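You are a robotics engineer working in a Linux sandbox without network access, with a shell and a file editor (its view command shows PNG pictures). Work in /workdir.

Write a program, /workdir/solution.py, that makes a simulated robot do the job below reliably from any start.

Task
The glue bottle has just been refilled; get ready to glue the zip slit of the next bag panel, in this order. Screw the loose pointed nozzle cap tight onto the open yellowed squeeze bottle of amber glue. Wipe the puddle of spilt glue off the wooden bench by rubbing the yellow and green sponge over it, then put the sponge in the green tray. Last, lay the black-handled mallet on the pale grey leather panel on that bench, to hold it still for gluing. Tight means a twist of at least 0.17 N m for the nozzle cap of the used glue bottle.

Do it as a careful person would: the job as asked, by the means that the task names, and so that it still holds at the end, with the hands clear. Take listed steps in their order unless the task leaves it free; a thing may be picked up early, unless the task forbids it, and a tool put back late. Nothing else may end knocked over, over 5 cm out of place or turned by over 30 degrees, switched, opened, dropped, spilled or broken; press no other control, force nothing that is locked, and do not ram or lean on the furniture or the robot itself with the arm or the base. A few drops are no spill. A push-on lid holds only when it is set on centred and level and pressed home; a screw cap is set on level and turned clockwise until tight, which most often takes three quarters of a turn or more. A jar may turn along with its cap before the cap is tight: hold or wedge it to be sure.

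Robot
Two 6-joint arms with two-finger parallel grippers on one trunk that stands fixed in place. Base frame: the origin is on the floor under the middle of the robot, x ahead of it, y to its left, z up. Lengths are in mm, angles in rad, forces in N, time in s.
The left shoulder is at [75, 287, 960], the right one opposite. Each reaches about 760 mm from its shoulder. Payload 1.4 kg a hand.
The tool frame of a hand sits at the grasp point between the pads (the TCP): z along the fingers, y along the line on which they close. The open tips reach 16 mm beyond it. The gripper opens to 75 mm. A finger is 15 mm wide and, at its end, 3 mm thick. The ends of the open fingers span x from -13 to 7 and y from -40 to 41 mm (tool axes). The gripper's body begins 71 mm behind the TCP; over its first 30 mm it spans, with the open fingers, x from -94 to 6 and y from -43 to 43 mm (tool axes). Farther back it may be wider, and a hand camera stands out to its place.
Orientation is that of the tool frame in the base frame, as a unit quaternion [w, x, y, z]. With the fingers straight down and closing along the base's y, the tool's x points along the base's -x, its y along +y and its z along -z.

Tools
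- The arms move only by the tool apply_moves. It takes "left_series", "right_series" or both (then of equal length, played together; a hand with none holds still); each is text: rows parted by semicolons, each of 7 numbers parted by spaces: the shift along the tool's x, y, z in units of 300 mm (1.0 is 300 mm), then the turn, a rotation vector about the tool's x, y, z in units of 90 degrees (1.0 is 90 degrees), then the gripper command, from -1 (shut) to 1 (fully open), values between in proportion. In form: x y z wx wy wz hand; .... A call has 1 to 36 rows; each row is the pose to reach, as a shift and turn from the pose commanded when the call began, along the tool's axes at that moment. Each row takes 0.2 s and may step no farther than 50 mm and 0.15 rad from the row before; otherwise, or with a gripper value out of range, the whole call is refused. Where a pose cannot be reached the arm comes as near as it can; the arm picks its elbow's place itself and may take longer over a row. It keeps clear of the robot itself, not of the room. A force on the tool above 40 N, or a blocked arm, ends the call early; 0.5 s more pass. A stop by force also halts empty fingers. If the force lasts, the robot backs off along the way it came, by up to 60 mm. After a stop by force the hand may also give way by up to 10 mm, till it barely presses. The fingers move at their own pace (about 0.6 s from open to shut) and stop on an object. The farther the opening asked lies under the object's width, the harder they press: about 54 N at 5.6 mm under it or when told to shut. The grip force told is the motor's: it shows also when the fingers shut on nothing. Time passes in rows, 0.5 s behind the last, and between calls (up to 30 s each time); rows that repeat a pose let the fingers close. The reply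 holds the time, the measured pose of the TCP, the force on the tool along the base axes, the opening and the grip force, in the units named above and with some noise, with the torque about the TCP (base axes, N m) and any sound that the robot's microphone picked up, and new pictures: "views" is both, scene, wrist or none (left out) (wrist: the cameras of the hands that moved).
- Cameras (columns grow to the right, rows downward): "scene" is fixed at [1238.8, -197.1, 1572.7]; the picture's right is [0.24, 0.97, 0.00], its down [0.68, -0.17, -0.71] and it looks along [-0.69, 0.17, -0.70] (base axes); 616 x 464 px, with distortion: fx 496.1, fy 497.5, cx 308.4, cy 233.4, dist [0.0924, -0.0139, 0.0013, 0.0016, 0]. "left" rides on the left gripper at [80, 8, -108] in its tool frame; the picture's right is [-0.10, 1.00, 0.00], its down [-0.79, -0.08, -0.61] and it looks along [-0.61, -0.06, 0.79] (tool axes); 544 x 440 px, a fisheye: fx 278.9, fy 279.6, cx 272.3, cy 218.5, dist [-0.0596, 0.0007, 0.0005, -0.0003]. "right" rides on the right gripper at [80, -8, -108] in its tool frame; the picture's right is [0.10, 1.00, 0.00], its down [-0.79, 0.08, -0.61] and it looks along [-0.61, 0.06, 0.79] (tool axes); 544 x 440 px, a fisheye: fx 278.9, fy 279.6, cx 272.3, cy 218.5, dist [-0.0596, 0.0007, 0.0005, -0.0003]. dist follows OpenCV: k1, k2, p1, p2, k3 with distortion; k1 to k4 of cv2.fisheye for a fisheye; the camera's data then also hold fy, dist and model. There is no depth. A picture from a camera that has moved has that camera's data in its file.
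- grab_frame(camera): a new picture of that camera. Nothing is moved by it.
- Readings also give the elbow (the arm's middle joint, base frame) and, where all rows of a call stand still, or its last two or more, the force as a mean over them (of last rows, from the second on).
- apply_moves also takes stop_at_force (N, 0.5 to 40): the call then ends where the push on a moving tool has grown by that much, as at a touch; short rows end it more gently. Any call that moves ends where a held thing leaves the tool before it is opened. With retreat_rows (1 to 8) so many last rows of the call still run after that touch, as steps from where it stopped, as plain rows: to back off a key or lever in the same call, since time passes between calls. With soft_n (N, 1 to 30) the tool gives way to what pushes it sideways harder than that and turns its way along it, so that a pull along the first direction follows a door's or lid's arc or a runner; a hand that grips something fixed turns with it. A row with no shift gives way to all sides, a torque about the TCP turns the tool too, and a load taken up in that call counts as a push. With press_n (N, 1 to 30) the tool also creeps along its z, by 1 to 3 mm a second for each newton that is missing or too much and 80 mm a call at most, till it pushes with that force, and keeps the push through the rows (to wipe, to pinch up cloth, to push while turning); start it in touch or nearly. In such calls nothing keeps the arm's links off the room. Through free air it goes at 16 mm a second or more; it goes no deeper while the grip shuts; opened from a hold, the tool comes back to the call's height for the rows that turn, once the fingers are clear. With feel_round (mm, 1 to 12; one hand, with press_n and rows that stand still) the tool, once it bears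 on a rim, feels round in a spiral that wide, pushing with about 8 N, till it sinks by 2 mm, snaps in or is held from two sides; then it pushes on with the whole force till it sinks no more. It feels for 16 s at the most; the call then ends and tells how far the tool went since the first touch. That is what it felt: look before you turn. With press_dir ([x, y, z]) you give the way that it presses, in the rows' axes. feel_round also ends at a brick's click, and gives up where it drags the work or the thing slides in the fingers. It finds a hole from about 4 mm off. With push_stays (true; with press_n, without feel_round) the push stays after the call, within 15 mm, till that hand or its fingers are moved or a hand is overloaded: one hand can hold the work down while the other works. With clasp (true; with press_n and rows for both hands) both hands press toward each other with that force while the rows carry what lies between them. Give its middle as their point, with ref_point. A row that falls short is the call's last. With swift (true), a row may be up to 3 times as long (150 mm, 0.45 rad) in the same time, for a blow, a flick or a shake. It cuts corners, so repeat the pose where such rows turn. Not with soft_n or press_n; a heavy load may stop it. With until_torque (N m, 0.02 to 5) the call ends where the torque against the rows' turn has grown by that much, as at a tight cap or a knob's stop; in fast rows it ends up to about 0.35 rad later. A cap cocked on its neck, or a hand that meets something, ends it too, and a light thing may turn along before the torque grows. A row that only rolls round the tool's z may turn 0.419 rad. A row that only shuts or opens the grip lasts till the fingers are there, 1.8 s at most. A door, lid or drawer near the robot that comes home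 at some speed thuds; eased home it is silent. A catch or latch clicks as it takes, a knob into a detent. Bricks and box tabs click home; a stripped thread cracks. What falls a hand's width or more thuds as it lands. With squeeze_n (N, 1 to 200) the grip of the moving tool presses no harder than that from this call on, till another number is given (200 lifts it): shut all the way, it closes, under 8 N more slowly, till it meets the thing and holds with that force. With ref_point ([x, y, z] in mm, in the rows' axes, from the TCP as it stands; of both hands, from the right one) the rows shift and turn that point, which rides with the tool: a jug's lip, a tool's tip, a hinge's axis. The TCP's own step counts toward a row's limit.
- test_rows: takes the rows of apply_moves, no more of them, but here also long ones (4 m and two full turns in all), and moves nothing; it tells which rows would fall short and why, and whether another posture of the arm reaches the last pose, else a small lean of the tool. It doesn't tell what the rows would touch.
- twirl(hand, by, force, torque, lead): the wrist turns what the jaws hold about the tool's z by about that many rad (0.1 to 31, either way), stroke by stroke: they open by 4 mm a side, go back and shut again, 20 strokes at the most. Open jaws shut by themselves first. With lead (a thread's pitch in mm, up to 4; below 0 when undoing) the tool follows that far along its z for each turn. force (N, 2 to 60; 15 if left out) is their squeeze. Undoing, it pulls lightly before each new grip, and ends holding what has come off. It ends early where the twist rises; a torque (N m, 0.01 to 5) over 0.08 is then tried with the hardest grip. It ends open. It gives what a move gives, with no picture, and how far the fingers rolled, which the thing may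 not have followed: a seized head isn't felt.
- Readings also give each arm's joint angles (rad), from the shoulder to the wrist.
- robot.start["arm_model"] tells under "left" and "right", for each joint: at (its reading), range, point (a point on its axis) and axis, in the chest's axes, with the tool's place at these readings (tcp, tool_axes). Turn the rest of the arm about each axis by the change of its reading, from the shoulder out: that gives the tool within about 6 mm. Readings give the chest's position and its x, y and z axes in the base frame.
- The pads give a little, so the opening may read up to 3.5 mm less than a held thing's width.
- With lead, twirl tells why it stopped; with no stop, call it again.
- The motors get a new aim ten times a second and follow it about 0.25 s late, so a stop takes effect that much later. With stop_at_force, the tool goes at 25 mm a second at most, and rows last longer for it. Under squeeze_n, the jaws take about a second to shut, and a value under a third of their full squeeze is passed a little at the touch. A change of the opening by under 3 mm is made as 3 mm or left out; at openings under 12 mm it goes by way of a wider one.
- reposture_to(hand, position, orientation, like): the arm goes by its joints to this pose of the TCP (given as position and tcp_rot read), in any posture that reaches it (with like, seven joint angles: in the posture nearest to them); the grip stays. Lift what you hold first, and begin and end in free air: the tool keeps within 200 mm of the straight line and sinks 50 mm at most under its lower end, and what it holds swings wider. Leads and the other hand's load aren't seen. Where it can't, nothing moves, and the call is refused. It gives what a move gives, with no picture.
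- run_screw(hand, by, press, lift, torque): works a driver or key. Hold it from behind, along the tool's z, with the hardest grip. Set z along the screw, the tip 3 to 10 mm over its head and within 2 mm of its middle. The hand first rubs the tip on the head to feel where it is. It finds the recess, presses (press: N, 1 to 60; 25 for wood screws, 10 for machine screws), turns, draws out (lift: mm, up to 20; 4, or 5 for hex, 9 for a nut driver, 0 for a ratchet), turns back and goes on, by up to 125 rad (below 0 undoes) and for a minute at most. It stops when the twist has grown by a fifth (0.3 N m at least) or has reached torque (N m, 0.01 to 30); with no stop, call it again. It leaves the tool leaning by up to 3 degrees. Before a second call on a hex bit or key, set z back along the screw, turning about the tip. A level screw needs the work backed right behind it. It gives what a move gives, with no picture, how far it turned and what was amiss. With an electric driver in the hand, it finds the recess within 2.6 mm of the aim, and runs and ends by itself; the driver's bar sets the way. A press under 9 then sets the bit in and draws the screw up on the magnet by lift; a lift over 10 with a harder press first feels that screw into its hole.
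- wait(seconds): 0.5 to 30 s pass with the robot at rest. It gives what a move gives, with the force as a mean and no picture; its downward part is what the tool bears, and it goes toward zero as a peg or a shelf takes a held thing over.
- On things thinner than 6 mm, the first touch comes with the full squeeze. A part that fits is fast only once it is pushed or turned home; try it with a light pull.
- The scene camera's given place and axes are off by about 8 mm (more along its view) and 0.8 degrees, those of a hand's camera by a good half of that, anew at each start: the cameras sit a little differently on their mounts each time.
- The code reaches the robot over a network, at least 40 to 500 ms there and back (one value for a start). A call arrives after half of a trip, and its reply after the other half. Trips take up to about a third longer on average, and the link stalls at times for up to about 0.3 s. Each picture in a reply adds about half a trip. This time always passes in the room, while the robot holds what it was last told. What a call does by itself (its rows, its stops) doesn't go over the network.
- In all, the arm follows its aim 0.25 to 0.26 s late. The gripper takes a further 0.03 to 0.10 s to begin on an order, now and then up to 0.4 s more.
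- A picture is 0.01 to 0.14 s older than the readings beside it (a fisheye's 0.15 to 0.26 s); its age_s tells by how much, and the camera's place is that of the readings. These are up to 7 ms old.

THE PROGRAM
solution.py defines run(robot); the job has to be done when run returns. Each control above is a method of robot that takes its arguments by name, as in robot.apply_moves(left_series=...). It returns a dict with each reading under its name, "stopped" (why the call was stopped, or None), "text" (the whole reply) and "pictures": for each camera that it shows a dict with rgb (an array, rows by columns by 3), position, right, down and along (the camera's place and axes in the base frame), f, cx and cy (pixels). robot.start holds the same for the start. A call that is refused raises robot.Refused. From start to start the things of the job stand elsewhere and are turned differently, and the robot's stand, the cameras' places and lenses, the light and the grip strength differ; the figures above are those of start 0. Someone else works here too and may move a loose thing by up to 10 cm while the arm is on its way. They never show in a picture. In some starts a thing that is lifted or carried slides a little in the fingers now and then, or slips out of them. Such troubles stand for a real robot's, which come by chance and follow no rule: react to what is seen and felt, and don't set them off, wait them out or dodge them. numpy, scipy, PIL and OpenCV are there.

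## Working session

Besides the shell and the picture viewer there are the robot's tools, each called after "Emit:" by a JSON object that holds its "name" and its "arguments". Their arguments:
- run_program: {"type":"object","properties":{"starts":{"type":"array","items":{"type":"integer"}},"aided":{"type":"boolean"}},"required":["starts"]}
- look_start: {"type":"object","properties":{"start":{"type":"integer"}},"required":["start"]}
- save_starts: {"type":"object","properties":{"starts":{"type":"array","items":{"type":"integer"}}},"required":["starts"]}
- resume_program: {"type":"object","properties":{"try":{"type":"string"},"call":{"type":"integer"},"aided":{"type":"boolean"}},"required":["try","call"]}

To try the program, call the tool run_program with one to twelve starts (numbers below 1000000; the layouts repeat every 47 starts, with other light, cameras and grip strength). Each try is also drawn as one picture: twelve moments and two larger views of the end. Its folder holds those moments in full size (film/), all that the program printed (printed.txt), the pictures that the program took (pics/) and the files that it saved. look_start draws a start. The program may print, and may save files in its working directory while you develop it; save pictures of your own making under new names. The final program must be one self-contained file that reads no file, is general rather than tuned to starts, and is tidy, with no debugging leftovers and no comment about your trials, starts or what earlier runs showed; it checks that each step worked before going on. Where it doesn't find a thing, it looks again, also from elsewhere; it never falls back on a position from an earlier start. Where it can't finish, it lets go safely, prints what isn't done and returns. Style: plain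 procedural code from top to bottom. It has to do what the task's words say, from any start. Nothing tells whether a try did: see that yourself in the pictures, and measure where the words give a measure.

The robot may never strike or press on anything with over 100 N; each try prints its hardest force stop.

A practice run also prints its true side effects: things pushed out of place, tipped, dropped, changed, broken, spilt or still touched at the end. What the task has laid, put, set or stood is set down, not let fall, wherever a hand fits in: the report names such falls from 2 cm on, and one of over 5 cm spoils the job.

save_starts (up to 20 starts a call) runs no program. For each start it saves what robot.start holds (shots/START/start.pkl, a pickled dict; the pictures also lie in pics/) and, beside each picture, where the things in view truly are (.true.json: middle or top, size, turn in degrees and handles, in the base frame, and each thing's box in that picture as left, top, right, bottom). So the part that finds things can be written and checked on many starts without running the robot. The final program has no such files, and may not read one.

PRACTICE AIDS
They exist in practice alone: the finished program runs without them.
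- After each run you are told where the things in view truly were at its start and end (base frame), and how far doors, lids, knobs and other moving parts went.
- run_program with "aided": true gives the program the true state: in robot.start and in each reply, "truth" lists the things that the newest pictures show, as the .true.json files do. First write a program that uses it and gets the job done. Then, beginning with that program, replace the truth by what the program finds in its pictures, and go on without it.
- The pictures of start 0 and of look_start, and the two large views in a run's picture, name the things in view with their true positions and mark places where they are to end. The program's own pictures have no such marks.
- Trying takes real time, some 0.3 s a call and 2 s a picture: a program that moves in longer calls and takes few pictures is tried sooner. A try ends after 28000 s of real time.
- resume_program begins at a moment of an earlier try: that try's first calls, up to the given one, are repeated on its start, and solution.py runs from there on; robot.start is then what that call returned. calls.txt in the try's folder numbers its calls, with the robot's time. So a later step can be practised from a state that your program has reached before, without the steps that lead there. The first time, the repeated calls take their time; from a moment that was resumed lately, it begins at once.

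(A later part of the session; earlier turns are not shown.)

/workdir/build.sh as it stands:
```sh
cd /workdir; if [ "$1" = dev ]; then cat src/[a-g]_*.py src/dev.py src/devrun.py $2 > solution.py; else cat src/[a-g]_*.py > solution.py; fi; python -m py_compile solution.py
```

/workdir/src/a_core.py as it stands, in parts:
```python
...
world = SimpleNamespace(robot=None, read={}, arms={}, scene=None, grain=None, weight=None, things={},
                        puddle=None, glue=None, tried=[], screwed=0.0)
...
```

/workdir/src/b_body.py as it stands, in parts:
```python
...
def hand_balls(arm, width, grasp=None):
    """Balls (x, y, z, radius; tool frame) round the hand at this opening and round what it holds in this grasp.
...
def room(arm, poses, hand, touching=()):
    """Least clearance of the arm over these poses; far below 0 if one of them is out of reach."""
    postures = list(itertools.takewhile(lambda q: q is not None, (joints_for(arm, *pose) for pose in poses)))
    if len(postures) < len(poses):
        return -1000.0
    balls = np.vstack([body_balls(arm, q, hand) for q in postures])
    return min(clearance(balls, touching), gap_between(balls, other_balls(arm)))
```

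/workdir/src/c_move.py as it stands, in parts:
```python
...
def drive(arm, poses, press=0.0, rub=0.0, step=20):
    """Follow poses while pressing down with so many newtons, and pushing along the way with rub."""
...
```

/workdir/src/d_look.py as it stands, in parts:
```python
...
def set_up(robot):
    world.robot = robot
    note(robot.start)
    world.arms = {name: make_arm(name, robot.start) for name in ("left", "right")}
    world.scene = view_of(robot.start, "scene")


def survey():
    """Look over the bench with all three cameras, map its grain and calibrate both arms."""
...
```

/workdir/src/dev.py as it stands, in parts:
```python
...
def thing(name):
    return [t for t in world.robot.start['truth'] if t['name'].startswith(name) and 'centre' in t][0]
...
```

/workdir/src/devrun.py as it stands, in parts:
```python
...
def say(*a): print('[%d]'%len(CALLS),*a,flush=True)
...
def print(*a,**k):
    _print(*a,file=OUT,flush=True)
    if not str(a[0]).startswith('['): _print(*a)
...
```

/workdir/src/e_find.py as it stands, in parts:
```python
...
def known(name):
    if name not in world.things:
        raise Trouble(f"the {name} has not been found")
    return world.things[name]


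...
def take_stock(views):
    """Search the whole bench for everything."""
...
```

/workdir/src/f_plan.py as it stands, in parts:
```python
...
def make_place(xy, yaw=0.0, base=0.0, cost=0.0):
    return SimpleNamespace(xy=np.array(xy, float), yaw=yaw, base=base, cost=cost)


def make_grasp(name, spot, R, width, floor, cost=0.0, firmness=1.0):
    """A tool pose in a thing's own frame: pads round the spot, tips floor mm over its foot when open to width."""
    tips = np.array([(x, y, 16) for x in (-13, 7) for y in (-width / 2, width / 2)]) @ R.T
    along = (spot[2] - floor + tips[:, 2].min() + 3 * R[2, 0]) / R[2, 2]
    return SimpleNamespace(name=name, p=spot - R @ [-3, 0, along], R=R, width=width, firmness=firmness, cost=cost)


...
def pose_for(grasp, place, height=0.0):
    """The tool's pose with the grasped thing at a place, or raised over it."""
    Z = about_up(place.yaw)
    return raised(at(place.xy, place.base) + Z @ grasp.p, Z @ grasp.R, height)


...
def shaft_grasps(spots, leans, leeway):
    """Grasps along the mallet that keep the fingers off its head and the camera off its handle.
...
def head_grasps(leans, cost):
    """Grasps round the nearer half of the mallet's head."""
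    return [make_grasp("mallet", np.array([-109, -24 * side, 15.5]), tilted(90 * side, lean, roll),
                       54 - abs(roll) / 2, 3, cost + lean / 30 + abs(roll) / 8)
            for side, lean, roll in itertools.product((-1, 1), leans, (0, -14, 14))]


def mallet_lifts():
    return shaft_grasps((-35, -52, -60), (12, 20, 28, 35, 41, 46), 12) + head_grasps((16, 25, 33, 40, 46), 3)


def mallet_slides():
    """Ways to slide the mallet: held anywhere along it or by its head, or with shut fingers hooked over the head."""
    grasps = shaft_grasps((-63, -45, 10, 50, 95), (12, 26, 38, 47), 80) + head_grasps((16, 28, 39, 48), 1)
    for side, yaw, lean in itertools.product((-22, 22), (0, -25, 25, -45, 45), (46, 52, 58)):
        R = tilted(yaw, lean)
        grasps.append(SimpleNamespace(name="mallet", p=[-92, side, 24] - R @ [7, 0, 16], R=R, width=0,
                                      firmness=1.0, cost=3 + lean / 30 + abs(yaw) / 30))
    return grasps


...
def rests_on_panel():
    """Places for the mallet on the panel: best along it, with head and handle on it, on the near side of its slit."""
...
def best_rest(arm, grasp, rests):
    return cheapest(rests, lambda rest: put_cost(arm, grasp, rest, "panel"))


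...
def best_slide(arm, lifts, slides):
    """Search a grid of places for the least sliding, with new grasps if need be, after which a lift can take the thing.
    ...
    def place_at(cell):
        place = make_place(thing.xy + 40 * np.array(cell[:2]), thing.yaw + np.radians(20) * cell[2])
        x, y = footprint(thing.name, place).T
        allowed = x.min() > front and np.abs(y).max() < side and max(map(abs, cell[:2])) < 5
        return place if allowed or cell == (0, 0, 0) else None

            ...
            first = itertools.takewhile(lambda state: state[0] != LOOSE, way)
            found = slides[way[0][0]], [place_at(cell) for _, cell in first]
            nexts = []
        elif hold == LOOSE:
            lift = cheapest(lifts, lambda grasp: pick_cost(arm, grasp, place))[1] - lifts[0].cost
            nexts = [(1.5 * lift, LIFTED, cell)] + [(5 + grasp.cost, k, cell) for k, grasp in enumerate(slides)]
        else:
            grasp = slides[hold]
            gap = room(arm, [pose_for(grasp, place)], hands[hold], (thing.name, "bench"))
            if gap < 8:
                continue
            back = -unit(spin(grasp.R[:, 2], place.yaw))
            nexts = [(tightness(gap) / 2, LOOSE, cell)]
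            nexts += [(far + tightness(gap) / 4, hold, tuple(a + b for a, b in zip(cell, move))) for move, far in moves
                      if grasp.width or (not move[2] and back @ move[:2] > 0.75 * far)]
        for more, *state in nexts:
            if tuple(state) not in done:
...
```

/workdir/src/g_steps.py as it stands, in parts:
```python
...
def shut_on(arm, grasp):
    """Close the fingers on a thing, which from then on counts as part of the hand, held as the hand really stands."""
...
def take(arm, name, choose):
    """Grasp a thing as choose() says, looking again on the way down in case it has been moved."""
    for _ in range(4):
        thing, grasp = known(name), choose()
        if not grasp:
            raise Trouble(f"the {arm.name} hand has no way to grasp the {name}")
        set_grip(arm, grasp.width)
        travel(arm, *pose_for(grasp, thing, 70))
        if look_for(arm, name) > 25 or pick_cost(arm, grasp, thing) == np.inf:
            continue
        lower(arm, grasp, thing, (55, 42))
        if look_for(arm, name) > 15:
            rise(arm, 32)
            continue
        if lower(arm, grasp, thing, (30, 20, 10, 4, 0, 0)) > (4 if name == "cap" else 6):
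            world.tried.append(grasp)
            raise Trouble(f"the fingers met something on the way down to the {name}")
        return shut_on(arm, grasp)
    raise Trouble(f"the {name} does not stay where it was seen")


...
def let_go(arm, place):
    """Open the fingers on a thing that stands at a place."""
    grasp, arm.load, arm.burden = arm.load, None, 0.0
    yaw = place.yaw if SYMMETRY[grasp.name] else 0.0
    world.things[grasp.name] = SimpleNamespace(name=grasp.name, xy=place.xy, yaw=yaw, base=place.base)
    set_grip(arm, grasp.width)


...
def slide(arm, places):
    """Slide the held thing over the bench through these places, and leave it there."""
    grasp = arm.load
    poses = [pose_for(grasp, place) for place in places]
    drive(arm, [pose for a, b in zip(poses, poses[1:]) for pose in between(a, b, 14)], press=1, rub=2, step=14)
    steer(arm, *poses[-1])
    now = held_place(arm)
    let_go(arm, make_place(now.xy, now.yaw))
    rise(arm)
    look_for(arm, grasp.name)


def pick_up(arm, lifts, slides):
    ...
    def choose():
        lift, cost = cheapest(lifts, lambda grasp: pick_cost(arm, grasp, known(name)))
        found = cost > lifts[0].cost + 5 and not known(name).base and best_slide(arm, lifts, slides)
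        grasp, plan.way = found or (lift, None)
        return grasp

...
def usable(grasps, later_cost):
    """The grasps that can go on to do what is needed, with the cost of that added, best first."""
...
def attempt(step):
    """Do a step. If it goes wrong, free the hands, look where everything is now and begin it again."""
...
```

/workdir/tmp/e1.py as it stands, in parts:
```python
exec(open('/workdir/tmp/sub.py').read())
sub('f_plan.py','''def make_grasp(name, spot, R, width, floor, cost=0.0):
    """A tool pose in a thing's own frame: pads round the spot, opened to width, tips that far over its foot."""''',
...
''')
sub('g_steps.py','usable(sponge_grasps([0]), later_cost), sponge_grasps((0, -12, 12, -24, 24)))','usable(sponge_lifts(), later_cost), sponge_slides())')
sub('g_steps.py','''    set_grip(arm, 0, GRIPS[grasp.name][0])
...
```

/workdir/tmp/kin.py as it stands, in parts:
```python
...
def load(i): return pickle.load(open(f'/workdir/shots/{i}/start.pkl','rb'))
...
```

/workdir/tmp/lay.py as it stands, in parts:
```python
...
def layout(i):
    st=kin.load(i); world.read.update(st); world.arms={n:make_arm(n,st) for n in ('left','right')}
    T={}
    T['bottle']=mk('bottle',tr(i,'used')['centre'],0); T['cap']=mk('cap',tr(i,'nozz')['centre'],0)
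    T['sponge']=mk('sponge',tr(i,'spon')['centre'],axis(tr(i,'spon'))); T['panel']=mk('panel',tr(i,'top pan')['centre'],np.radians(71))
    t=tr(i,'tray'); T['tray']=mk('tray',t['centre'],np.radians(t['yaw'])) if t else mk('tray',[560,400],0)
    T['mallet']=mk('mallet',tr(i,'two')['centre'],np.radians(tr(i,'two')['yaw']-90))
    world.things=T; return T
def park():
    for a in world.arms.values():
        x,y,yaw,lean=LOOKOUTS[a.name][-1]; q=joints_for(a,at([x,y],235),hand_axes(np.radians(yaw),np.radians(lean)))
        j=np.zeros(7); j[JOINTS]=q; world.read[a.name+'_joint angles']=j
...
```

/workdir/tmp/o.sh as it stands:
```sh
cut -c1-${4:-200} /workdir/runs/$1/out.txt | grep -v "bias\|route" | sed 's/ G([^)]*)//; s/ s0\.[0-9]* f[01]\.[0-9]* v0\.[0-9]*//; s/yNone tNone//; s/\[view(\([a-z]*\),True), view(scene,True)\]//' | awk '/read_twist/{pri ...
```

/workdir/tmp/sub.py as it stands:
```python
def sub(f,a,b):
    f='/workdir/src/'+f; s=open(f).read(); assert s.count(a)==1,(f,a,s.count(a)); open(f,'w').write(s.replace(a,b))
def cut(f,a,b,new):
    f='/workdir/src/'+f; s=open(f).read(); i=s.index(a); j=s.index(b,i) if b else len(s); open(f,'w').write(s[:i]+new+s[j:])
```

```bash
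cd /workdir; cat > tmp/t111.py <<'E'
import pickle,glob,numpy as np,re,sys
from scipy.spatial.transform import Rotation as Ro
rows=[]
for d in sorted(glob.glob('/workdir/runs/0[3-9]*_start*/')):
    try: L=pickle.load(open(d+'log.pkl','rb'))
    except Exception as e: continue
    C=L['calls']; held=None
    txt=open(d+'out.txt').read()
    if 'sponge_in_tray' not in txt and 'MALLET' not in txt: continue
    n0=int(re.search(r'\[(\d+)\] (sponge_in_tray|MALLET)',txt).group(1))
    for i,c in enumerate(C):
        if i<n0: continue
        r=c[2]
        if 'right_opening' not in r: continue
        s=c[1].get('right_series')
        if s is None: continue
        g=float(s.split()[-1])
        if g==-1 and held is None and r['right_opening']>5:
            w,x,y,z=r['right_tcp_rot']; R=Ro.from_quat([x,y,z,w]).as_matrix()
            m=re.search(r'\[%d\] shut_on right -> None tcp\[([^\]]*)\]'%(i+1),txt)
            if not m: continue
            zt=float(m.group(1).split()[2]); op=r['right_opening']
            tips=np.array([[(x,y,16) for x in (-13,7)] for y in (-op/2,op/2)])@R.T
            low=zt+tips[...,2].min(1)
            held=dict(i=i+1,op=op,lean=np.degrees(np.arccos(-R[2,2])),roll=np.degrees(np.arcsin(R[2,1])),zs=[],z0=r['right_position'][2],low=low)
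        elif held is not None:
            if g!=-1 or r['stopped']:
                if held['zs'] and max(held['zs'])-held['z0']>25 or r['stopped']:
                    rows.append((held['op']>20,(15.5 if held['op']>20 else 14.5)-held['low'].max(),'%s op %.1f lean %.0f roll %.0f tips %s %s'%(d.split('/')[-2],held['op'],held['lean'],held['roll'],np.sort(held['low']).round(1),'DROP' if r['stopped'] else '')))
                held=None
            else: held['zs'].append(r['right_position'][2])
for h,m,s in sorted(rows): print('%5.1f'%m,s)
E
python tmp/t111.py; grep -l "left the tool" runs/*/out.txt | while read f; do echo $f $(grep "left the tool" $f | cut -c1-60 | head -2); done
```

```text
runs/033_start356/out.txt the right arm stopped: stopped in row 4 (right hand): the he
runs/035_start314/out.txt the right arm stopped: stopped in row 4 (right hand): the he
runs/035_start315/out.txt the right arm stopped: stopped in row 8 (right hand): the he
runs/038_start316/out.txt the right arm stopped: stopped in row 9 (right hand): the he
runs/049_start568/out.txt the left arm stopped: stopped in row 2 (left hand): the held
runs/049_start615/out.txt the left arm stopped: stopped in row 2 (left hand): the held
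runs/051_start498/out.txt the right arm stopped: stopped in row 8 (right hand): the he the right arm stopped: stopped in row 26 (right hand): the h
```

```bash
cd /workdir; sed -i 's/shut_on right -> None tcp/shut_on right[^\\n]*? tcp/' tmp/t111.py; grep -h "shut_on right" runs/051_start498/out.txt | cut -c1-200; python tmp/t111.py
```

```text
[27] shut_on right G(cap p[-5.  1. 19.] z[ 0.24 -0.04 -0.97] c0.0) -> None tcp[ 482.8 -363.8   19.6] op30.2 F[0.9, -0.1, -0.6]  
[297] shut_on right G(mallet p[-109.  -30.   20.] z[ 0.    0.47 -0.88] c1.9) -> None tcp[ 595.6 -395.5   19.5] op30.9 F[5.2, -1.1, 0.1]  
[318] shut_on right G(mallet p[-64.   2.  24.] z[ 0.66 -0.18 -0.73] c5.0) -> None tcp[ 576.7 -449.2   24.9] op13.1 F[-5.5, 0.4, 1.1]  
[354] shut_on right G(mallet p[-72.   2.  24.] z[ 0.66 -0.18 -0.73] c5.0) -> None tcp[ 563.3 -440.2   22.9] op13.1 F[-6.1, 0.4, 0.5]  
  3.4 035_start313 op 12.9 lean 37 roll -14 tips [ 8.  11.1] 
  3.5 044_start319 op 13.1 lean 43 roll -13 tips [ 8. 11.] 
  4.4 051_start498 op 13.1 lean 44 roll -12 tips [ 7.4 10.1] DROP
  4.9 049_start492 op 13.0 lean 42 roll -13 tips [6.6 9.6] 
  5.0 033_start367 op 13.2 lean 39 roll -17 tips [5.7 9.5] 
  5.4 034_start305 op 13.2 lean 46 roll -13 tips [6.1 9.1] 
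  5.5 049_start483 op 13.1 lean 36 roll -11 tips [6.5 9. ] 
  5.5 032_start295 op 13.2 lean 36 roll -11 tips [6.5 9. ] 
  5.6 035_start314 op 13.3 lean 46 roll -16 tips [5.2 8.9] DROP
  5.7 035_start308 op 13.2 lean 45 roll -16 tips [5.  8.8] 
  6.3 044_start340 op 13.0 lean 43 roll -15 tips [4.8 8.2] 
  6.3 051_start498 op 13.1 lean 44 roll -13 tips [5.3 8.2] DROP
  6.4 048_start478 op 13.0 lean 39 roll -11 tips [5.7 8.1] 
  6.6 035_start315 op 13.3 lean 35 roll -16 tips [4.4 7.9] DROP
  6.6 044_start315 op 13.3 lean 35 roll -15 tips [4.4 7.9] 
  6.9 035_start315 op 13.3 lean 35 roll -16 tips [4.1 7.6] 
  7.7 046_start315 op 12.9 lean 35 roll -15 tips [3.4 6.8] 
  9.5 032_start302 op 13.3 lean 46 roll -2 tips [4.6 5. ] 
  9.7 038_start316 op 13.3 lean 47 roll -0 tips [4.8 4.8] DROP
  9.8 047_start473 op 13.5 lean 46 roll 2 tips [4.1 4.7] 
 10.8 038_start316 op 13.3 lean 47 roll -0 tips [3.7 3.7] 
 10.8 048_start482 op 13.3 lean 41 roll -6 tips [2.3 3.7] 
 10.9 034_start299 op 13.3 lean 41 roll 3 tips [3.  3.6] 
 11.4 032_start294 op 13.5 lean 42 roll -6 tips [1.8 3.1] 
 11.4 032_start303 op 13.6 lean 48 roll -1 tips [3.  3.1] 
 11.4 046_start323 op 13.4 lean 36 roll -2 tips [2.6 3.1] 
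 11.4 049_start490 op 13.3 lean 46 roll -3 tips [2.4 3.1] 
 11.4 044_start318 op 13.4 lean 42 roll -0 tips [3.  3.1] 
 11.5 045_start324 op 13.5 lean 36 roll 3 tips [2.3 3. ] 
 11.6 034_start301 op 13.7 lean 30 roll -1 tips [2.6 2.9] 
 11.8 048_start479 op 13.4 lean 45 roll 2 tips [2.4 2.7] 
 11.9 049_start491 op 13.5 lean 48 roll -1 tips [2.4 2.6] 
 11.9 034_start298 op 13.4 lean 29 roll -1 tips [2.4 2.6] 
 11.9 046_start299 op 13.5 lean 42 roll 2 tips [2.1 2.6] 
 12.0 045_start327 op 13.7 lean 34 roll -1 tips [2.3 2.5] 
 12.0 045_start323 op 13.6 lean 36 roll -3 tips [1.8 2.5] 
 12.1 051_start499 op 13.5 lean 46 roll 1 tips [2.3 2.4] 
 12.2 047_start471 op 13.6 lean 35 roll 1 tips [2.1 2.3] 
 12.4 051_start486 op 13.5 lean 29 roll -1 tips [1.9 2.1] 
 12.4 046_start299 op 13.5 lean 42 roll 3 tips [1.5 2.1] 
 12.4 038_start317 op 13.6 lean 36 roll 4 tips [1.2 2.1] 
 12.4 035_start312 op 13.5 lean 35 roll 0 tips [2.  2.1] 
 12.5 034_start306 op 13.6 lean 31 roll 1 tips [1.9 2. ] 
 12.6 038_start321 op 13.6 lean 34 roll 0 tips [1.8 1.9] 
 12.7 046_start323 op 13.6 lean 36 roll -2 tips [1.2 1.8] 
 12.8 045_start326 op 13.4 lean 36 roll -2 tips [1.3 1.7] 
 12.9 044_start299 op 13.5 lean 42 roll 2 tips [1.  1.6] 
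  1.6 035_start307 op 30.2 lean 36 roll 12 tips [ 7.4 13.9] 
  2.1 047_start472 op 30.1 lean 47 roll 15 tips [ 5.6 13.4] 
  2.7 051_start470 op 30.4 lean 46 roll -14 tips [ 5.2 12.8] 
  3.2 033_start329 op 30.2 lean 45 roll -14 tips [ 5.  12.3] 
  4.1 046_start307 op 30.2 lean 36 roll 12 tips [ 4.9 11.4] 
  4.3 048_start480 op 30.2 lean 36 roll 14 tips [ 3.9 11.2] 
  4.3 033_start356 op 30.1 lean 34 roll 11 tips [ 5.4 11.2] DROP
  4.8 038_start322 op 30.5 lean 28 roll 14 tips [ 3.1 10.7] 
  4.9 035_start314 op 30.2 lean 36 roll 11 tips [ 4.6 10.6] 
  9.0 033_start343 op 30.4 lean 49 roll -7 tips [2.7 6.5] 
  9.7 045_start390 op 30.6 lean 49 roll -7 tips [1.9 5.8] 
 10.4 048_start477 op 30.4 lean 32 roll 2 tips [3.9 5.1] 
 10.8 044_start343 op 30.4 lean 49 roll -7 tips [0.8 4.7] 
 11.3 051_start488 op 30.7 lean 39 roll 1 tips [3.6 4.2] 
 11.6 034_start300 op 30.4 lean 39 roll 1 tips [3.6 3.9] 
 11.6 045_start325 op 30.6 lean 43 roll -4 tips [1.7 3.9] 
 11.7 033_start356 op 30.4 lean 45 roll -4 tips [1.9 3.8] 
 12.3 051_start662 op 30.5 lean 39 roll -3 tips [1.4 3.2] 
 12.5 046_start297 op 30.4 lean 33 roll -3 tips [1.6 3. ] 
 12.6 048_start521 op 30.4 lean 39 roll -3 tips [1.1 2.9] 
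 12.8 046_start325 op 30.6 lean 43 roll -4 tips [0.6 2.7] 
 12.8 047_start475 op 30.5 lean 39 roll 0 tips [2.5 2.7] 
 13.2 047_start476 op 30.4 lean 46 roll 0 tips [2.2 2.3] 
 13.4 033_start297 op 30.4 lean 34 roll -3 tips [0.6 2.1] 
 14.0 033_start375 op 30.4 lean 37 roll 1 tips [1.1 1.5] 
```

```bash
cd /workdir; sh tmp/o.sh 051_start498 | sed -n '/^\[376\] take_stock/,/usable/p' | cut -c1-150; cat tmp/lay.py; sed -n '/^def take_stock/,/^def /p;/^def look_round/,/^def /p' src/*.py; grep -n "base" src/e_find.py
```

```text
[376] take_stock  -> None bottleP([ 536.7 -180.1] 0 b0) true 
 trayP([577.4 252.6] 84 b0) true 
 panelP([689.3 -36.7] 71 b0) true 
 malletP([ 695.4 -163.6] 39 b3) true 
 capP([ 536.7 -180.1] 0 b106) true 
[] 4.9s
[376] usable  -> [G(mallet p[-109.   31.   20.] z[ 0.   -0.64 -0.77] c4.3),, G(mallet p[-109.   31.   20.] z[ 0.   -0.54 -0.84] c5.0), G(mallet
exec(open('/workdir/tmp/off.py').read())
import time
sys.path.insert(0,'/workdir/tmp'); import kin
def tr(i,n):
    for k in (i,i+47):
        if k>59: break
        for c in ('scene','left','right'):
            for t in kin.truth(k,c):
                if t['name'].startswith(n) and 'centre' in t: return t
def axis(t):
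    c=np.array(t['corners'])[:,:2]; return direction(max([c[1]-c[0],c[2]-c[1]],key=np.linalg.norm))
def mk(n,xy,yaw): return SimpleNamespace(name=n,xy=np.array(xy[:2],float),yaw=yaw,base=0.0)
def layout(i):
    st=kin.load(i); world.read.update(st); world.arms={n:make_arm(n,st) for n in ('left','right')}
    T={}
    T['bottle']=mk('bottle',tr(i,'used')['centre'],0); T['cap']=mk('cap',tr(i,'nozz')['centre'],0)
    T['sponge']=mk('sponge',tr(i,'spon')['centre'],axis(tr(i,'spon'))); T['panel']=mk('panel',tr(i,'top pan')['centre'],np.radians(71))
    t=tr(i,'tray'); T['tray']=mk('tray',t['centre'],np.radians(t['yaw'])) if t else mk('tray',[560,400],0)
    T['mallet']=mk('mallet',tr(i,'two')['centre'],np.radians(tr(i,'two')['yaw']-90))
    world.things=T; return T
def park():
    for a in world.arms.values():
        x,y,yaw,lean=LOOKOUTS[a.name][-1]; q=joints_for(a,at([x,y],235),hand_axes(np.radians(yaw),np.radians(lean)))
        j=np.zeros(7); j[JOINTS]=q; world.read[a.name+'_joint angles']=j
world.weight=(MAP_XY[...,0]>330)*1.0
def take_stock(views):
    """Search the whole bench for everything."""
    world.things.pop("cap", None)
    for name in BLOCKS:
        thing = find(name, views, *WHOLE_BENCH)
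        if thing:
            world.things[name] = thing
            if name in ("sponge", "mallet") and "panel" in world.things and beyond("panel", thing.xy) < 40:
                thing.base = PANEL_TOP
    if "bottle" not in world.things:
        return
    if (world.screwed or "cap" not in world.things) and cap_on_bottle(views):
        world.things["cap"] = SimpleNamespace(name="cap", xy=known("bottle").xy, yaw=0.0, base=CAP_FOOT)
    if world.puddle is None:
        world.puddle = world.glue = find_puddle(views)


def look_round():
def look_round():
    """Look over the whole bench again from all lookouts."""
    views = []
    for arm in world.arms.values():
        for index in range(3):
            go_to_lookout(arm, index)
            views.append(look(arm))
    take_stock([view for view in views if view.located] + [look_from_scene()])
def run(robot):
143:    return SimpleNamespace(name=name, xy=np.array(xy, float), yaw=yaw, base=0.0, fit=1.0, seen=seen,
195:    shape, foot, oval = (CAP if thing.name == "cap" else BOTTLE), at(thing.xy, thing.base), 0.0
209:        ends = at(thing.xy, thing.base + 15) + (shifts - [109, 42.5]) @ ways
280:    return "cap" in world.things and world.things["cap"].base > 50
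333:                thing.base = PANEL_TOP
337:        world.things["cap"] = SimpleNamespace(name="cap", xy=known("bottle").xy, yaw=0.0, base=CAP_FOOT)
```

```bash
cd /workdir; cat src/b_body.py
```

```text
# ---------------------------------------------------------------- the robot's body and what stands in its way

# Each thing as upright blocks in its own frame: x, y, half length, half width, corner radius, height.
BLOCKS = {"bottle": [(0, 0, 32, 32, 32, 90), (0, 0, 24, 24, 24, 98), (0, 0, 16, 16, 16, 121)],
          "cap": [(0, 0, 16, 16, 16, 15), (0, 0, 5, 5, 5, 67)],
          "tray": [(0, 0, 91, 91, 8, 25)],
          "panel": [(0, 0, 107, 72, 14, 5)],
          "sponge": [(0, 0, 46, 31, 8, 32)],
          "mallet": [(-109, 0, 15.5, 42.5, 6, 32), (-52, 0, 43, 6.5, 0, 22), (57, 0, 68, 11.5, 8, 28)]}


def outside(xy, blocks):
    """Distance of points from each block's footprint, below 0 inside it."""
    blocks = np.asarray(blocks, float)
    d = np.abs(xy[..., None, :] - blocks[:, :2]) - blocks[:, 2:4] + blocks[:, 4:5]
    return np.linalg.norm(np.maximum(d, 0), axis=-1) + np.minimum(d.max(-1), 0) - blocks[:, 4]


@functools.cache
def bare_hand(side, width):
    balls = [(x, y, -80, 21, 0) for x in (-77, -55, -33, -11) for y in (-26, 0, 26)]
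    balls += [(-44, 0, -105, 32, 0), (-44, 0, -135, 34, 0), (84, side * 8, -115, 17, 0)]
    balls += [(x, side * 8, -114, 8, 0) for x in (5, 20, 35, 50, 65)]
    for finger in (-1, 1):
        balls += [(x, finger * (width / 2 + 10), -51, 11, 0) for x in range(-82, 0, 16)]
        for z in (14, 9, 2, -7, -19, -33):
            r, back = 1.5 + (16 - z) * 0.147, 13 + (16 - z) * 0.55
            balls += [(x, finger * (width / 2 + r), z, r, 1) for x in np.linspace(r - back, 8 - r, 4)]
    return np.array(balls, float)


def hand_balls(arm, width, grasp=None):
    """Balls (x, y, z, radius; tool frame) round the hand at this opening and round what it holds in this grasp.

    A fifth number is 1 for the parts that are meant to touch things: the fingers and the load.
    """
    balls = [bare_hand(1 if arm.name == "left" else -1, round(width))]
    for x, y, length, across, _, height in BLOCKS[grasp.name] if grasp else []:
        r = min(length, across, height / 2)
        spots = (np.linspace(r - half, half - r, int(1.4 * half / r)) for half in (length, across))
        balls += [(*([x + u, y + v, height - r] - grasp.p) @ grasp.R, r, 1) for u, v in itertools.product(*spots)]
    return np.vstack(balls)


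def own_balls(arm):
    return hand_balls(arm, opening(arm), arm.load)


def body_balls(arm, q, hand):
    """The hand's balls and more round the arm, in the base frame, at these true joint angles."""
    p, R, points, axes = chain(arm, q)
    wrist = points[5] - 35 * R[:, 2]
    elbow = points[2] + 35 * np.cross(unit(points[3] - points[2]), axes[2])
    links = [np.linspace([*wrist, 36, 0], [*wrist + 1.7 * (points[4] - wrist), 39, 0], 3),
             np.linspace([*wrist, 36, 0], [*points[3], 40, 0], 3)[1:],
             np.linspace([*points[3], 40, 0], [*elbow, 48, 0], 7)[1:],
             np.linspace([*points[2], 50, 0], [*points[1], 44, 0], 6)[1:]]
    return np.vstack([np.c_[hand[:, :3] @ R.T + p, hand[:, 3:]]] + links)


def other_arm(arm):
    return world.arms["left" if arm.name == "right" else "right"]


def other_balls(arm):
    other = other_arm(arm)
    return body_balls(other, true_joints(other), own_balls(other))


def gap_between(a, b):
    return (cdist(a[:, :3], b[:, :3]) - a[:, 3:4] - b[:, 3]).min()


def gap_to(balls, thing):
    beside = outside(spin(balls[:, :2] - thing.xy, -thing.yaw), BLOCKS[thing.name])
    above = balls[:, 2:3] - BENCH - thing.base - np.array(BLOCKS[thing.name])[:, 5]
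    return (np.hypot(beside.clip(0), above.clip(0)) + np.maximum(beside, above).clip(None, 0) - balls[:, 3:4]).min()


def clearance(balls, touching=()):
    """Least gap between balls and the bench or the things; fingers and load may meet the ones named."""
    rigid = balls[balls[:, 4] == 0]
    part = rigid if "bench" in touching else balls
    return min([(part[:, 2] - part[:, 3]).min() - BENCH]
               + [gap_to(rigid if thing.name in touching else balls, thing) for thing in world.things.values()])


def room(arm, poses, hand, touching=()):
    """Least clearance of the arm over these poses; far below 0 if one of them is out of reach."""
    postures = list(itertools.takewhile(lambda q: q is not None, (joints_for(arm, *pose) for pose in poses)))
    if len(postures) < len(poses):
        return -1000.0
    balls = np.vstack([body_balls(arm, q, hand) for q in postures])
    return min(clearance(balls, touching), gap_between(balls, other_balls(arm)))
```

```bash
cd /workdir; cat > tmp/t112.py <<'E'
exec(open('/workdir/tmp/lay.py').read())
T=layout(28); park(); arm=world.arms['right']
T['bottle'].xy=np.array([536.7,-180.1]); T['cap'].xy=T['bottle'].xy; T['cap'].base=106; T.pop('sponge')
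T['panel'].xy=np.array([689.3,-36.7]); T['mallet'].xy=np.array([695.4,-163.6]); T['mallet'].yaw=np.radians(39); T['mallet'].base=3
rests=rests_on_panel(); m=T['mallet']
for g in mallet_lifts():
    r,c=best_rest(arm,g,rests); poses=[pose_for(g,m,h) for h in (70,45,20,0)]
    gap=room(arm,poses,hand_balls(arm,g.width),('mallet','bench','panel'))
    if gap>-500 or c<np.inf: print(g.p.round(0),g.R[:,2].round(2),'cost %.1f rest %.1f gap %.0f'%(g.cost,c,gap))
print('slides')
for g in mallet_slides():
    poses=[pose_for(g,m,h) for h in (70,45,20,0)]
    gap=room(arm,poses,hand_balls(arm,g.width),('mallet','bench','panel'))
    if gap>-500: print(g.p.round(0),g.R[:,2].round(2),'w %d cost %.1f gap %.0f'%(g.width,g.cost,gap))
E
python tmp/t112.py
```

```text
[-44.   2.  24.] [ 0.47 -0.21 -0.86] cost 4.7 rest inf gap 22
[-43.   0.  20.] [ 0.57  0.   -0.82] cost 2.6 rest inf gap 28
[-46.   2.  24.] [ 0.57 -0.2  -0.79] cost 4.9 rest 8.2 gap 13
[-43.   0.  20.] [ 0.66  0.   -0.75] cost 2.8 rest inf gap 22
[-47.   2.  24.] [ 0.66 -0.18 -0.73] cost 5.1 rest 4.8 gap 6
[-47.  -2.  24.] [ 0.66  0.18 -0.73] cost 5.1 rest inf gap 17
[-44.   0.  19.] [ 0.72  0.   -0.69] cost 3.0 rest inf gap 17
[-49.   2.  23.] [ 0.72 -0.17 -0.67] cost 5.3 rest 3.5 gap 4
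[-49.  -2.  23.] [ 0.72  0.17 -0.67] cost 5.3 rest inf gap 11
[-24.  -2.  24.] [-0.57  0.2  -0.79] cost 4.9 rest 14.5 gap -1000
[-23.  -2.  24.] [-0.66  0.18 -0.73] cost 5.1 rest 5.7 gap -1000
[-61.   2.  24.] [ 0.47 -0.21 -0.86] cost 3.3 rest inf gap 8
[-60.   0.  20.] [ 0.57  0.   -0.82] cost 1.2 rest inf gap 19
[-63.   2.  24.] [ 0.57 -0.2  -0.79] cost 3.5 rest 4.0 gap 1
[-60.   0.  20.] [ 0.66  0.   -0.75] cost 1.4 rest inf gap 15
[-64.   2.  24.] [ 0.66 -0.18 -0.73] cost 3.7 rest 3.8 gap -3
[-64.  -2.  24.] [ 0.66  0.18 -0.73] cost 3.7 rest inf gap 12
[-61.   0.  19.] [ 0.72  0.   -0.69] cost 1.5 rest inf gap 12
[-66.   2.  23.] [ 0.72 -0.17 -0.67] cost 3.9 rest 3.8 gap -5
[-66.  -2.  23.] [ 0.72  0.17 -0.67] cost 3.9 rest inf gap 9
[-40.  -2.  24.] [-0.66  0.18 -0.73] cost 3.7 rest 12.8 gap -1000
[-67.   2.  24.] [ 0.34 -0.23 -0.91] cost 3.7 rest inf gap 12
[-67.   0.  20.] [ 0.47  0.   -0.88] cost 1.6 rest inf gap 21
[-69.   2.  24.] [ 0.47 -0.21 -0.86] cost 3.9 rest 10.2 gap 3
[-68.   0.  20.] [ 0.57  0.   -0.82] cost 1.8 rest inf gap 15
[-71.   2.  24.] [ 0.57 -0.2  -0.79] cost 4.2 rest 2.9 gap -3
[-68.   0.  20.] [ 0.66  0.   -0.75] cost 2.0 rest inf gap 12
[-72.   2.  24.] [ 0.66 -0.18 -0.73] cost 4.4 rest 3.4 gap -6
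[-72.  -2.  24.] [ 0.66  0.18 -0.73] cost 4.4 rest inf gap 12
[-69.   0.  19.] [ 0.72  0.   -0.69] cost 2.2 rest inf gap 10
[-74.   2.  23.] [ 0.72 -0.17 -0.67] cost 4.5 rest 5.7 gap -8
[-74.  -2.  23.] [ 0.72  0.17 -0.67] cost 4.5 rest inf gap 9
[-48.  -2.  24.] [-0.66  0.18 -0.73] cost 4.4 rest 13.7 gap -1000
[-111.   30.   25.] [ 0.23 -0.28 -0.93] cost 5.3 rest 6.9 gap -5
[-109.   30.   20.] [ 0.   -0.42 -0.91] cost 3.8 rest 8.2 gap -13
[-112.   32.   26.] [ 0.22 -0.42 -0.88] cost 5.6 rest 0.8 gap -14
[-109.   31.   20.] [ 0.   -0.54 -0.84] cost 4.1 rest 0.9 gap -23
[-107.   34.   25.] [-0.2  -0.54 -0.81] cost 5.8 rest 4.9 gap -1000
[-111.   34.   25.] [ 0.2  -0.54 -0.81] cost 5.8 rest 0.6 gap -21
[-109.   31.   20.] [ 0.   -0.64 -0.77] cost 4.3 rest 0.0 gap -28
[-107.   36.   25.] [-0.19 -0.64 -0.74] cost 6.1 rest 1.1 gap -1000
[-111.   36.   25.] [ 0.19 -0.64 -0.74] cost 6.1 rest 0.8 gap -29
[-109.   32.   19.] [ 0.   -0.72 -0.69] cost 4.5 rest 0.0 gap -33
[-107.   38.   24.] [-0.17 -0.72 -0.67] cost 6.3 rest 0.3 gap -1000
[-111.   38.   24.] [ 0.17 -0.72 -0.67] cost 6.3 rest 0.9 gap -32
[-107.  -36.   25.] [-0.19  0.64 -0.74] cost 6.1 rest 8.9 gap -1000
[-109.  -32.   19.] [ 0.    0.72 -0.69] cost 4.5 rest 7.9 gap -1000
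[-111.  -38.   24.] [ 0.17  0.72 -0.67] cost 6.3 rest 12.8 gap -1000
[-107.  -38.   24.] [-0.17  0.72 -0.67] cost 6.3 rest 3.8 gap -1000
slides
[-71.   2.  24.] [ 0.44 -0.22 -0.87] w 37 cost 3.3 gap 3
[-71.   0.  20.] [ 0.62  0.   -0.79] w 44 cost 1.4 gap 12
[-74.   2.  24.] [ 0.62 -0.19 -0.76] w 37 cost 3.7 gap -6
[-74.  -2.  24.] [ 0.62  0.19 -0.76] w 37 cost 3.7 gap 14
[-72.   0.  19.] [ 0.73  0.   -0.68] w 44 cost 1.7 gap 9
[-53.   2.  24.] [ 0.44 -0.22 -0.87] w 37 cost 3.3 gap 16
[-53.   0.  20.] [ 0.62  0.   -0.79] w 44 cost 1.4 gap 20
[-56.   2.  24.] [ 0.62 -0.19 -0.76] w 37 cost 3.7 gap 3
[-54.   0.  19.] [ 0.73  0.   -0.68] w 44 cost 1.7 gap 13
[-59.   2.  23.] [ 0.73 -0.16 -0.66] w 37 cost 4.0 gap -2
[-59.  -2.  23.] [ 0.73  0.16 -0.66] w 37 cost 4.0 gap 8
[-1.  2. 24.] [ 0.62 -0.19 -0.76] w 37 cost 4.4 gap 17
[-111.   30.   25.] [ 0.23 -0.28 -0.93] w 47 cost 3.3 gap -5
[-109.   30.   20.] [ 0.   -0.47 -0.88] w 54 cost 1.9 gap -20
[-112.   33.   26.] [ 0.21 -0.47 -0.86] w 47 cost 3.7 gap -19
[-109.   31.   20.] [ 0.   -0.63 -0.78] w 54 cost 2.3 gap -27
[-111.   36.   25.] [ 0.19 -0.63 -0.75] w 47 cost 4.0 gap -29
[-109.   32.   19.] [ 0.   -0.74 -0.67] w 54 cost 2.6 gap -35
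[-111.   38.   24.] [ 0.16 -0.74 -0.65] w 47 cost 4.3 gap -35
[-99. -22.  40.] [ 0.72  0.   -0.69] w 0 cost 4.5 gap 34
[-100.  -22.   39.] [ 0.79  0.   -0.62] w 0 cost 4.7 gap 30
[-102.  -22.   38.] [ 0.85  0.   -0.53] w 0 cost 4.9 gap 14
[-98. -19.  40.] [ 0.65 -0.3  -0.69] w 0 cost 5.4 gap 13
[-100.  -18.   39.] [ 0.71 -0.33 -0.62] w 0 cost 5.6 gap 7
[-101.  -18.   38.] [ 0.77 -0.36 -0.53] w 0 cost 5.8 gap 4
[-98. -25.  40.] [ 0.65  0.3  -0.69] w 0 cost 5.4 gap 35
[-100.  -26.   39.] [ 0.71  0.33 -0.62] w 0 cost 5.6 gap 30
[-101.  -26.   38.] [ 0.77  0.36 -0.53] w 0 cost 5.8 gap 14
[-97. -17.  40.] [ 0.51 -0.51 -0.69] w 0 cost 6.0 gap 0
[-98. -16.  39.] [ 0.56 -0.56 -0.62] w 0 cost 6.2 gap -4
[-99. -15.  38.] [ 0.6  -0.6  -0.53] w 0 cost 6.4 gap -12
[-99.  22.  40.] [ 0.72  0.   -0.69] w 0 cost 4.5 gap -2
[-100.   22.   39.] [ 0.79  0.   -0.62] w 0 cost 4.7 gap -4
[-102.   22.   38.] [ 0.85  0.   -0.53] w 0 cost 4.9 gap -3
[-98.  25.  40.] [ 0.65 -0.3  -0.69] w 0 cost 5.4 gap -19
[-100.   26.   39.] [ 0.71 -0.33 -0.62] w 0 cost 5.6 gap -22
[-101.   26.   38.] [ 0.77 -0.36 -0.53] w 0 cost 5.8 gap -26
[-98.  19.  40.] [ 0.65  0.3  -0.69] w 0 cost 5.4 gap 19
[-100.   18.   39.] [ 0.71  0.33 -0.62] w 0 cost 5.6 gap 22
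[-101.   18.   38.] [ 0.77  0.36 -0.53] w 0 cost 5.8 gap 14
[-97.  27.  40.] [ 0.51 -0.51 -0.69] w 0 cost 6.0 gap -22
[-98.  28.  39.] [ 0.56 -0.56 -0.62] w 0 cost 6.2 gap -23
[-99.  29.  38.] [ 0.6  -0.6  -0.53] w 0 cost 6.4 gap -27
```

```bash
cd /workdir; python - <<'E'
exec(open('/workdir/tmp/sub.py').read())
sub('f_plan.py',"width=width, firmness=firmness, cost=cost)","width=width, firmness=firmness, deep=False,\n                           cost=cost)")
sub('f_plan.py',"firmness=1.0, cost=3 + lean","firmness=1.0, deep=False, cost=3 + lean")
sub('f_plan.py','''def mallet_lifts():
    return shaft_grasps((-35, -52, -60), (12, 20, 28, 35, 41, 46), 12) + head_grasps((16, 25, 33, 40, 46), 3)
''','''def mallet_lifts():
    """The mallet lies so low that the pads only get well round it with the fingertips down on the bench."""
    grasps = shaft_grasps((-35, -52, -60), (12, 20, 28, 35, 41, 46), 12) + head_grasps((16, 25, 33, 40, 46), 3)
    for grasp in grasps:
        grasp.deep = True
    return grasps
''')
sub('g_steps.py','''        return shut_on(arm, grasp)
''','''        if grasp.deep:
            drive(arm, [pose_for(grasp, thing, -4)], press=1)
        return shut_on(arm, grasp)
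''')
sub('f_plan.py',"thing.yaw + np.radians(20) * cell[2])","thing.yaw + np.radians(20) * cell[2], thing.base)")
sub('f_plan.py','''hands[hold], (thing.name, "bench"))''','''hands[hold], ("bench", "panel" if thing.base else None))''')
sub('g_steps.py','''    let_go(arm, make_place(now.xy, now.yaw))
''','''    let_go(arm, make_place(now.xy, now.yaw, places[-1].base))
''')
sub('g_steps.py','''        found = cost > lifts[0].cost + 5 and not known(name).base and best_slide(arm, lifts, slides)
''','''        bearable = lifts[0].cost + (20 if known(name).base else 5)        # a slide on the panel might drag it along
        found = cost > bearable and best_slide(arm, lifts, slides)
''')
E
cat > src/hook6.py <<'E'
def _run(robot):
    set_up(robot); take_stock(survey()); say('MALLET')
    attempt(lay_mallet)
E
sh build.sh dev src/hook6.py
cat >> tmp/t112.py <<'E'
lifts=usable(mallet_lifts(), lambda grasp: best_rest(arm, grasp, rests)[1]); t=time.time()
r=best_slide(arm,lifts,mallet_slides()); print(time.time()-t, r and (r[0].p,r[0].R[:,2],[(p.xy,np.degrees(p.yaw)) for p in r[1]]))
E
python tmp/t112.py | tail -1
```

```text
0.2918062210083008 (array([-53.04,   0.  ,  19.92]), array([ 0.62,  0.  , -0.79]), [(array([ 695.4, -163.6]), np.float64(39.0)), (array([ 695.4, -203.6]), np.float64(39.0)), (array([ 655.4, -243.6]), np.float64(58.99999999999999))])
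```

Emit:
{"name": "run_program", "arguments": {"starts": [498,313,319,307,472,316], "aided": true}}

```text
start 498: the program ran to its end; ended at 129 s after 67 calls; force stops 0; side effects: sponge was laid on the spill, not wiped over it; picture: runs/052_start498/film.png
truly, at the start (base frame, mm): used glue bottle middle [537.0, -178.0, 819.0], turned -113.0 degrees; sponge middle [442.0, 84.0, 776.0]; tray for finished tags top [582.0, 255.0, 763.0], turned 174.0 degrees; two-faced mallet middle [603.0, -505.0, 772.0], turned -12.0 degrees; top panel of the left pile middle [700.0, -36.0, 763.0], its own corners [[661.0, 78.0, 764.0], [599.0, -103.0, 762.0], [724.0, -146.0, 763.0], [786.0, 36.0, 762.0]], 100% lying open; nozzle cap of the used glue bottle middle [490.0, -360.0, 793.0], turned -90.0 degrees; tray for finished tags middle [582.0, 255.0, 772.0], turned 174.0 degrees
truly, at the end (base frame, mm): used glue bottle middle [537.0, -178.0, 819.0], turned -113.0 degrees; sponge middle [442.0, 84.0, 776.0]; tray for finished tags top [582.0, 255.0, 763.0], turned 174.0 degrees; two-faced mallet middle [692.0, 0.0, 773.0], turned 160.0 degrees; top panel of the left pile middle [699.0, -35.0, 761.0], its own corners [[661.0, 80.0, 761.0], [597.0, -100.0, 761.0], [722.0, -145.0, 761.0], [785.0, 36.0, 761.0]], 100% lying open; nozzle cap of the used glue bottle middle [490.0, -360.0, 793.0], turned -90.0 degrees; tray for finished tags middle [582.0, 255.0, 772.0], turned 174.0 degrees; glue brush middle [535.0, -776.0, 765.0], turned -87.0 degrees

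start 313: the program ran to its end; ended at 161 s after 82 calls; force stops 0; side effects: sponge was laid on the spill, not wiped over it; picture: runs/052_start313/film.png
truly, at the start (base frame, mm): used glue bottle middle [445.0, -218.0, 819.0], turned -140.0 degrees; sponge middle [488.0, 163.0, 776.0]; tray for finished tags top [448.0, 372.0, 763.0], turned 176.0 degrees; two-faced mallet middle [620.0, -314.0, 772.0], turned -21.0 degrees; top panel of the left pile middle [650.0, 14.0, 763.0], its own corners [[611.0, 128.0, 764.0], [549.0, -53.0, 762.0], [674.0, -96.0, 763.0], [736.0, 86.0, 762.0]], 100% lying open; nozzle cap of the used glue bottle middle [440.0, -310.0, 793.0], turned -90.0 degrees; tray for finished tags middle [448.0, 372.0, 772.0], turned 176.0 degrees; glue brush middle [485.0, -726.0, 765.0], turned -87.0 degrees
truly, at the end (base frame, mm): used glue bottle middle [445.0, -218.0, 819.0], turned -140.0 degrees; sponge middle [488.0, 163.0, 776.0]; tray for finished tags top [448.0, 372.0, 763.0], turned 176.0 degrees; two-faced mallet middle [605.0, -13.0, 773.0], turned -27.0 degrees; top panel of the left pile middle [652.0, 16.0, 761.0], its own corners [[612.0, 131.0, 762.0], [550.0, -50.0, 761.0], [675.0, -93.0, 761.0], [738.0, 88.0, 761.0]], 100% lying open; tray for finished tags middle [448.0, 372.0, 772.0], turned 176.0 degrees; nozzle cap of the used glue bottle middle [440.0, -310.0, 793.0], turned -90.0 degrees; glue brush middle [485.0, -726.0, 765.0], turned -87.0 degrees; lid of the glue pot middle [510.0, -800.0, 818.0], turned -90.0 degrees; pencil middle [730.0, 410.0, 764.0], turned -80.0 degrees; glue pot middle [510.0, -800.0, 791.0], turned -90.0 degrees
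the right arm stopped: stopped in row 10 (right hand): the held thing left the tool; the commanded pose is now the measured one; trying again

start 319: the program ran to its end; ended at 91 s after 45 calls; force stops 0; side effects: sponge was laid on the spill, not wiped over it; picture: runs/052_start319/film.png
truly, at the start (base frame, mm): used glue bottle middle [489.0, -105.0, 819.0], turned -179.0 degrees; sponge middle [421.0, 145.0, 776.0]; tray for finished tags top [470.0, 381.0, 763.0], turned 100.0 degrees; two-faced mallet middle [533.0, -339.0, 772.0], turned -4.0 degrees; top panel of the left pile middle [650.0, 14.0, 763.0], its own corners [[611.0, 128.0, 764.0], [549.0, -53.0, 762.0], [674.0, -96.0, 763.0], [736.0, 86.0, 762.0]], 100% lying open; nozzle cap of the used glue bottle middle [440.0, -310.0, 793.0], turned -90.0 degrees; tray for finished tags middle [470.0, 381.0, 772.0], turned 100.0 degrees
truly, at the end (base frame, mm): used glue bottle middle [489.0, -105.0, 819.0], turned -179.0 degrees; sponge middle [421.0, 145.0, 776.0]; tray for finished tags top [470.0, 381.0, 763.0], turned 100.0 degrees; two-faced mallet middle [611.0, -18.0, 773.0], turned -21.0 degrees; top panel of the left pile middle [649.0, 16.0, 761.0], its own corners [[612.0, 131.0, 762.0], [547.0, -49.0, 761.0], [671.0, -94.0, 761.0], [737.0, 86.0, 761.0]], 100% lying open; tray for finished tags middle [470.0, 381.0, 772.0], turned 100.0 degrees; nozzle cap of the used glue bottle middle [440.0, -310.0, 793.0], turned -90.0 degrees; glue brush middle [485.0, -726.0, 765.0], turned -87.0 degrees; lid of the glue pot middle [510.0, -800.0, 818.0], turned -90.0 degrees; pencil middle [730.0, 410.0, 764.0], turned -80.0 degrees; glue pot middle [510.0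, -800.0, 791.0], turned -90.0 degrees; nozzle cap of the new glue bottle middle [650.0, -800.0, 898.0], turned -70.0 degrees

start 307: the program ran to its end; ended at 99 s after 49 calls; force stops 0; side effects: sponge was laid on the spill, not wiped over it; picture: runs/052_start307/film.png
truly, at the start (base frame, mm): used glue bottle middle [450.0, -206.0, 819.0], turned -178.0 degrees; sponge middle [417.0, 178.0, 776.0]; tray for finished tags top [570.0, 383.0, 763.0], turned 155.0 degrees; two-faced mallet middle [767.0, -346.0, 772.0], turned 112.0 degrees; top panel of the left pile middle [650.0, 14.0, 763.0], its own corners [[611.0, 128.0, 764.0], [549.0, -53.0, 762.0], [674.0, -96.0, 763.0], [736.0, 86.0, 762.0]], 100% lying open; nozzle cap of the used glue bottle middle [440.0, -310.0, 793.0], turned -90.0 degrees; glue brush middle [485.0, -726.0, 765.0], turned -87.0 degrees; lid of the glue pot middle [510.0, -800.0, 818.0], turned -90.0 degrees
truly, at the end (base frame, mm): used glue bottle middle [450.0, -206.0, 819.0], turned -178.0 degrees; sponge middle [417.0, 178.0, 776.0]; tray for finished tags top [570.0, 383.0, 763.0], turned 155.0 degrees; two-faced mallet middle [640.0, 52.0, 773.0], turned 161.0 degrees; top panel of the left pile middle [653.0, 12.0, 761.0], its own corners [[611.0, 126.0, 761.0], [554.0, -57.0, 761.0], [680.0, -97.0, 761.0], [738.0, 86.0, 761.0]], 100% lying open; nozzle cap of the used glue bottle middle [440.0, -310.0, 793.0], turned -90.0 degrees; tray for finished tags middle [570.0, 383.0, 772.0], turned 155.0 degrees; glue brush middle [485.0, -726.0, 765.0], turned -87.0 degrees; lid of the glue pot middle [510.0, -800.0, 818.0], turned -90.0 degrees; pencil middle [730.0, 410.0, 764.0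], turned -80.0 degrees; glue pot middle [510.0, -800.0, 791.0], turned -90.0 degrees

start 472: the program ran to its end; ended at 96 s after 45 calls; force stops 0; side effects: sponge was laid on the spill, not wiped over it; picture: runs/052_start472/film.png
truly, at the start (base frame, mm): used glue bottle middle [542.0, -230.0, 819.0], turned 33.0 degrees; sponge middle [535.0, 203.0, 776.0]; tray for finished tags top [561.0, 402.0, 763.0], turned -161.0 degrees; two-faced mallet middle [798.0, -305.0, 772.0], turned 117.0 degrees; top panel of the left pile middle [700.0, 14.0, 763.0], its own corners [[661.0, 128.0, 764.0], [599.0, -53.0, 762.0], [724.0, -96.0, 763.0], [786.0, 86.0, 762.0]], 100% lying open; nozzle cap of the used glue bottle middle [490.0, -310.0, 793.0], turned -90.0 degrees; tray for finished tags middle [561.0, 402.0, 772.0], turned -161.0 degrees
truly, at the end (base frame, mm): used glue bottle middle [542.0, -230.0, 819.0], turned 33.0 degrees; sponge middle [535.0, 203.0, 776.0]; tray for finished tags top [561.0, 402.0, 763.0], turned -161.0 degrees; two-faced mallet middle [690.0, 48.0, 773.0], turned 161.0 degrees; top panel of the left pile middle [704.0, 10.0, 761.0], its own corners [[662.0, 124.0, 761.0], [605.0, -59.0, 761.0], [731.0, -99.0, 761.0], [788.0, 84.0, 761.0]], 100% lying open; nozzle cap of the used glue bottle middle [490.0, -310.0, 793.0], turned -90.0 degrees; tray for finished tags middle [561.0, 402.0, 772.0], turned -161.0 degrees; glue brush middle [535.0, -726.0, 765.0], turned -87.0 degrees; lid of the glue pot middle [560.0, -800.0, 818.0], turned -90.0 degrees; glue pot middle [560.0, -800.0, 791.0], turned -90.0 degrees

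start 316: the program ran to its end; ended at 97 s after 45 calls; force stops 0; side effects: sponge was laid on the spill, not wiped over it; picture: runs/052_start316/film.png
truly, at the start (base frame, mm): used glue bottle middle [508.0, -232.0, 819.0], turned -155.0 degrees; sponge middle [469.0, 155.0, 776.0]; tray for finished tags top [556.0, 328.0, 763.0], turned -179.0 degrees; two-faced mallet middle [762.0, -366.0, 772.0], turned 97.0 degrees; top panel of the left pile middle [650.0, 14.0, 763.0], its own corners [[611.0, 128.0, 764.0], [549.0, -53.0, 762.0], [674.0, -96.0, 763.0], [736.0, 86.0, 762.0]], 100% lying open; nozzle cap of the used glue bottle middle [440.0, -310.0, 793.0], turned -90.0 degrees; glue brush middle [485.0, -726.0, 765.0], turned -87.0 degrees; lid of the glue pot middle [510.0, -800.0, 818.0], turned -90.0 degrees
truly, at the end (base frame, mm): used glue bottle middle [508.0, -232.0, 819.0], turned -155.0 degrees; sponge middle [469.0, 155.0, 776.0]; tray for finished tags top [556.0, 328.0, 763.0], turned -179.0 degrees; two-faced mallet middle [639.0, 37.0, 773.0], turned 161.0 degrees; top panel of the left pile middle [651.0, 14.0, 761.0], its own corners [[611.0, 129.0, 761.0], [549.0, -53.0, 761.0], [675.0, -95.0, 761.0], [737.0, 86.0, 761.0]], 100% lying open; nozzle cap of the used glue bottle middle [440.0, -310.0, 793.0], turned -90.0 degrees; tray for finished tags middle [556.0, 328.0, 772.0], turned -179.0 degrees; glue brush middle [485.0, -726.0, 765.0], turned -87.0 degrees; lid of the glue pot middle [510.0, -800.0, 818.0], turned -90.0 degrees; pencil middle [730.0, 410.0, 764.0], turned -80.0 degrees; glue pot middle [510.0, -800.0, 791.0], turned -90.0 degrees
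```

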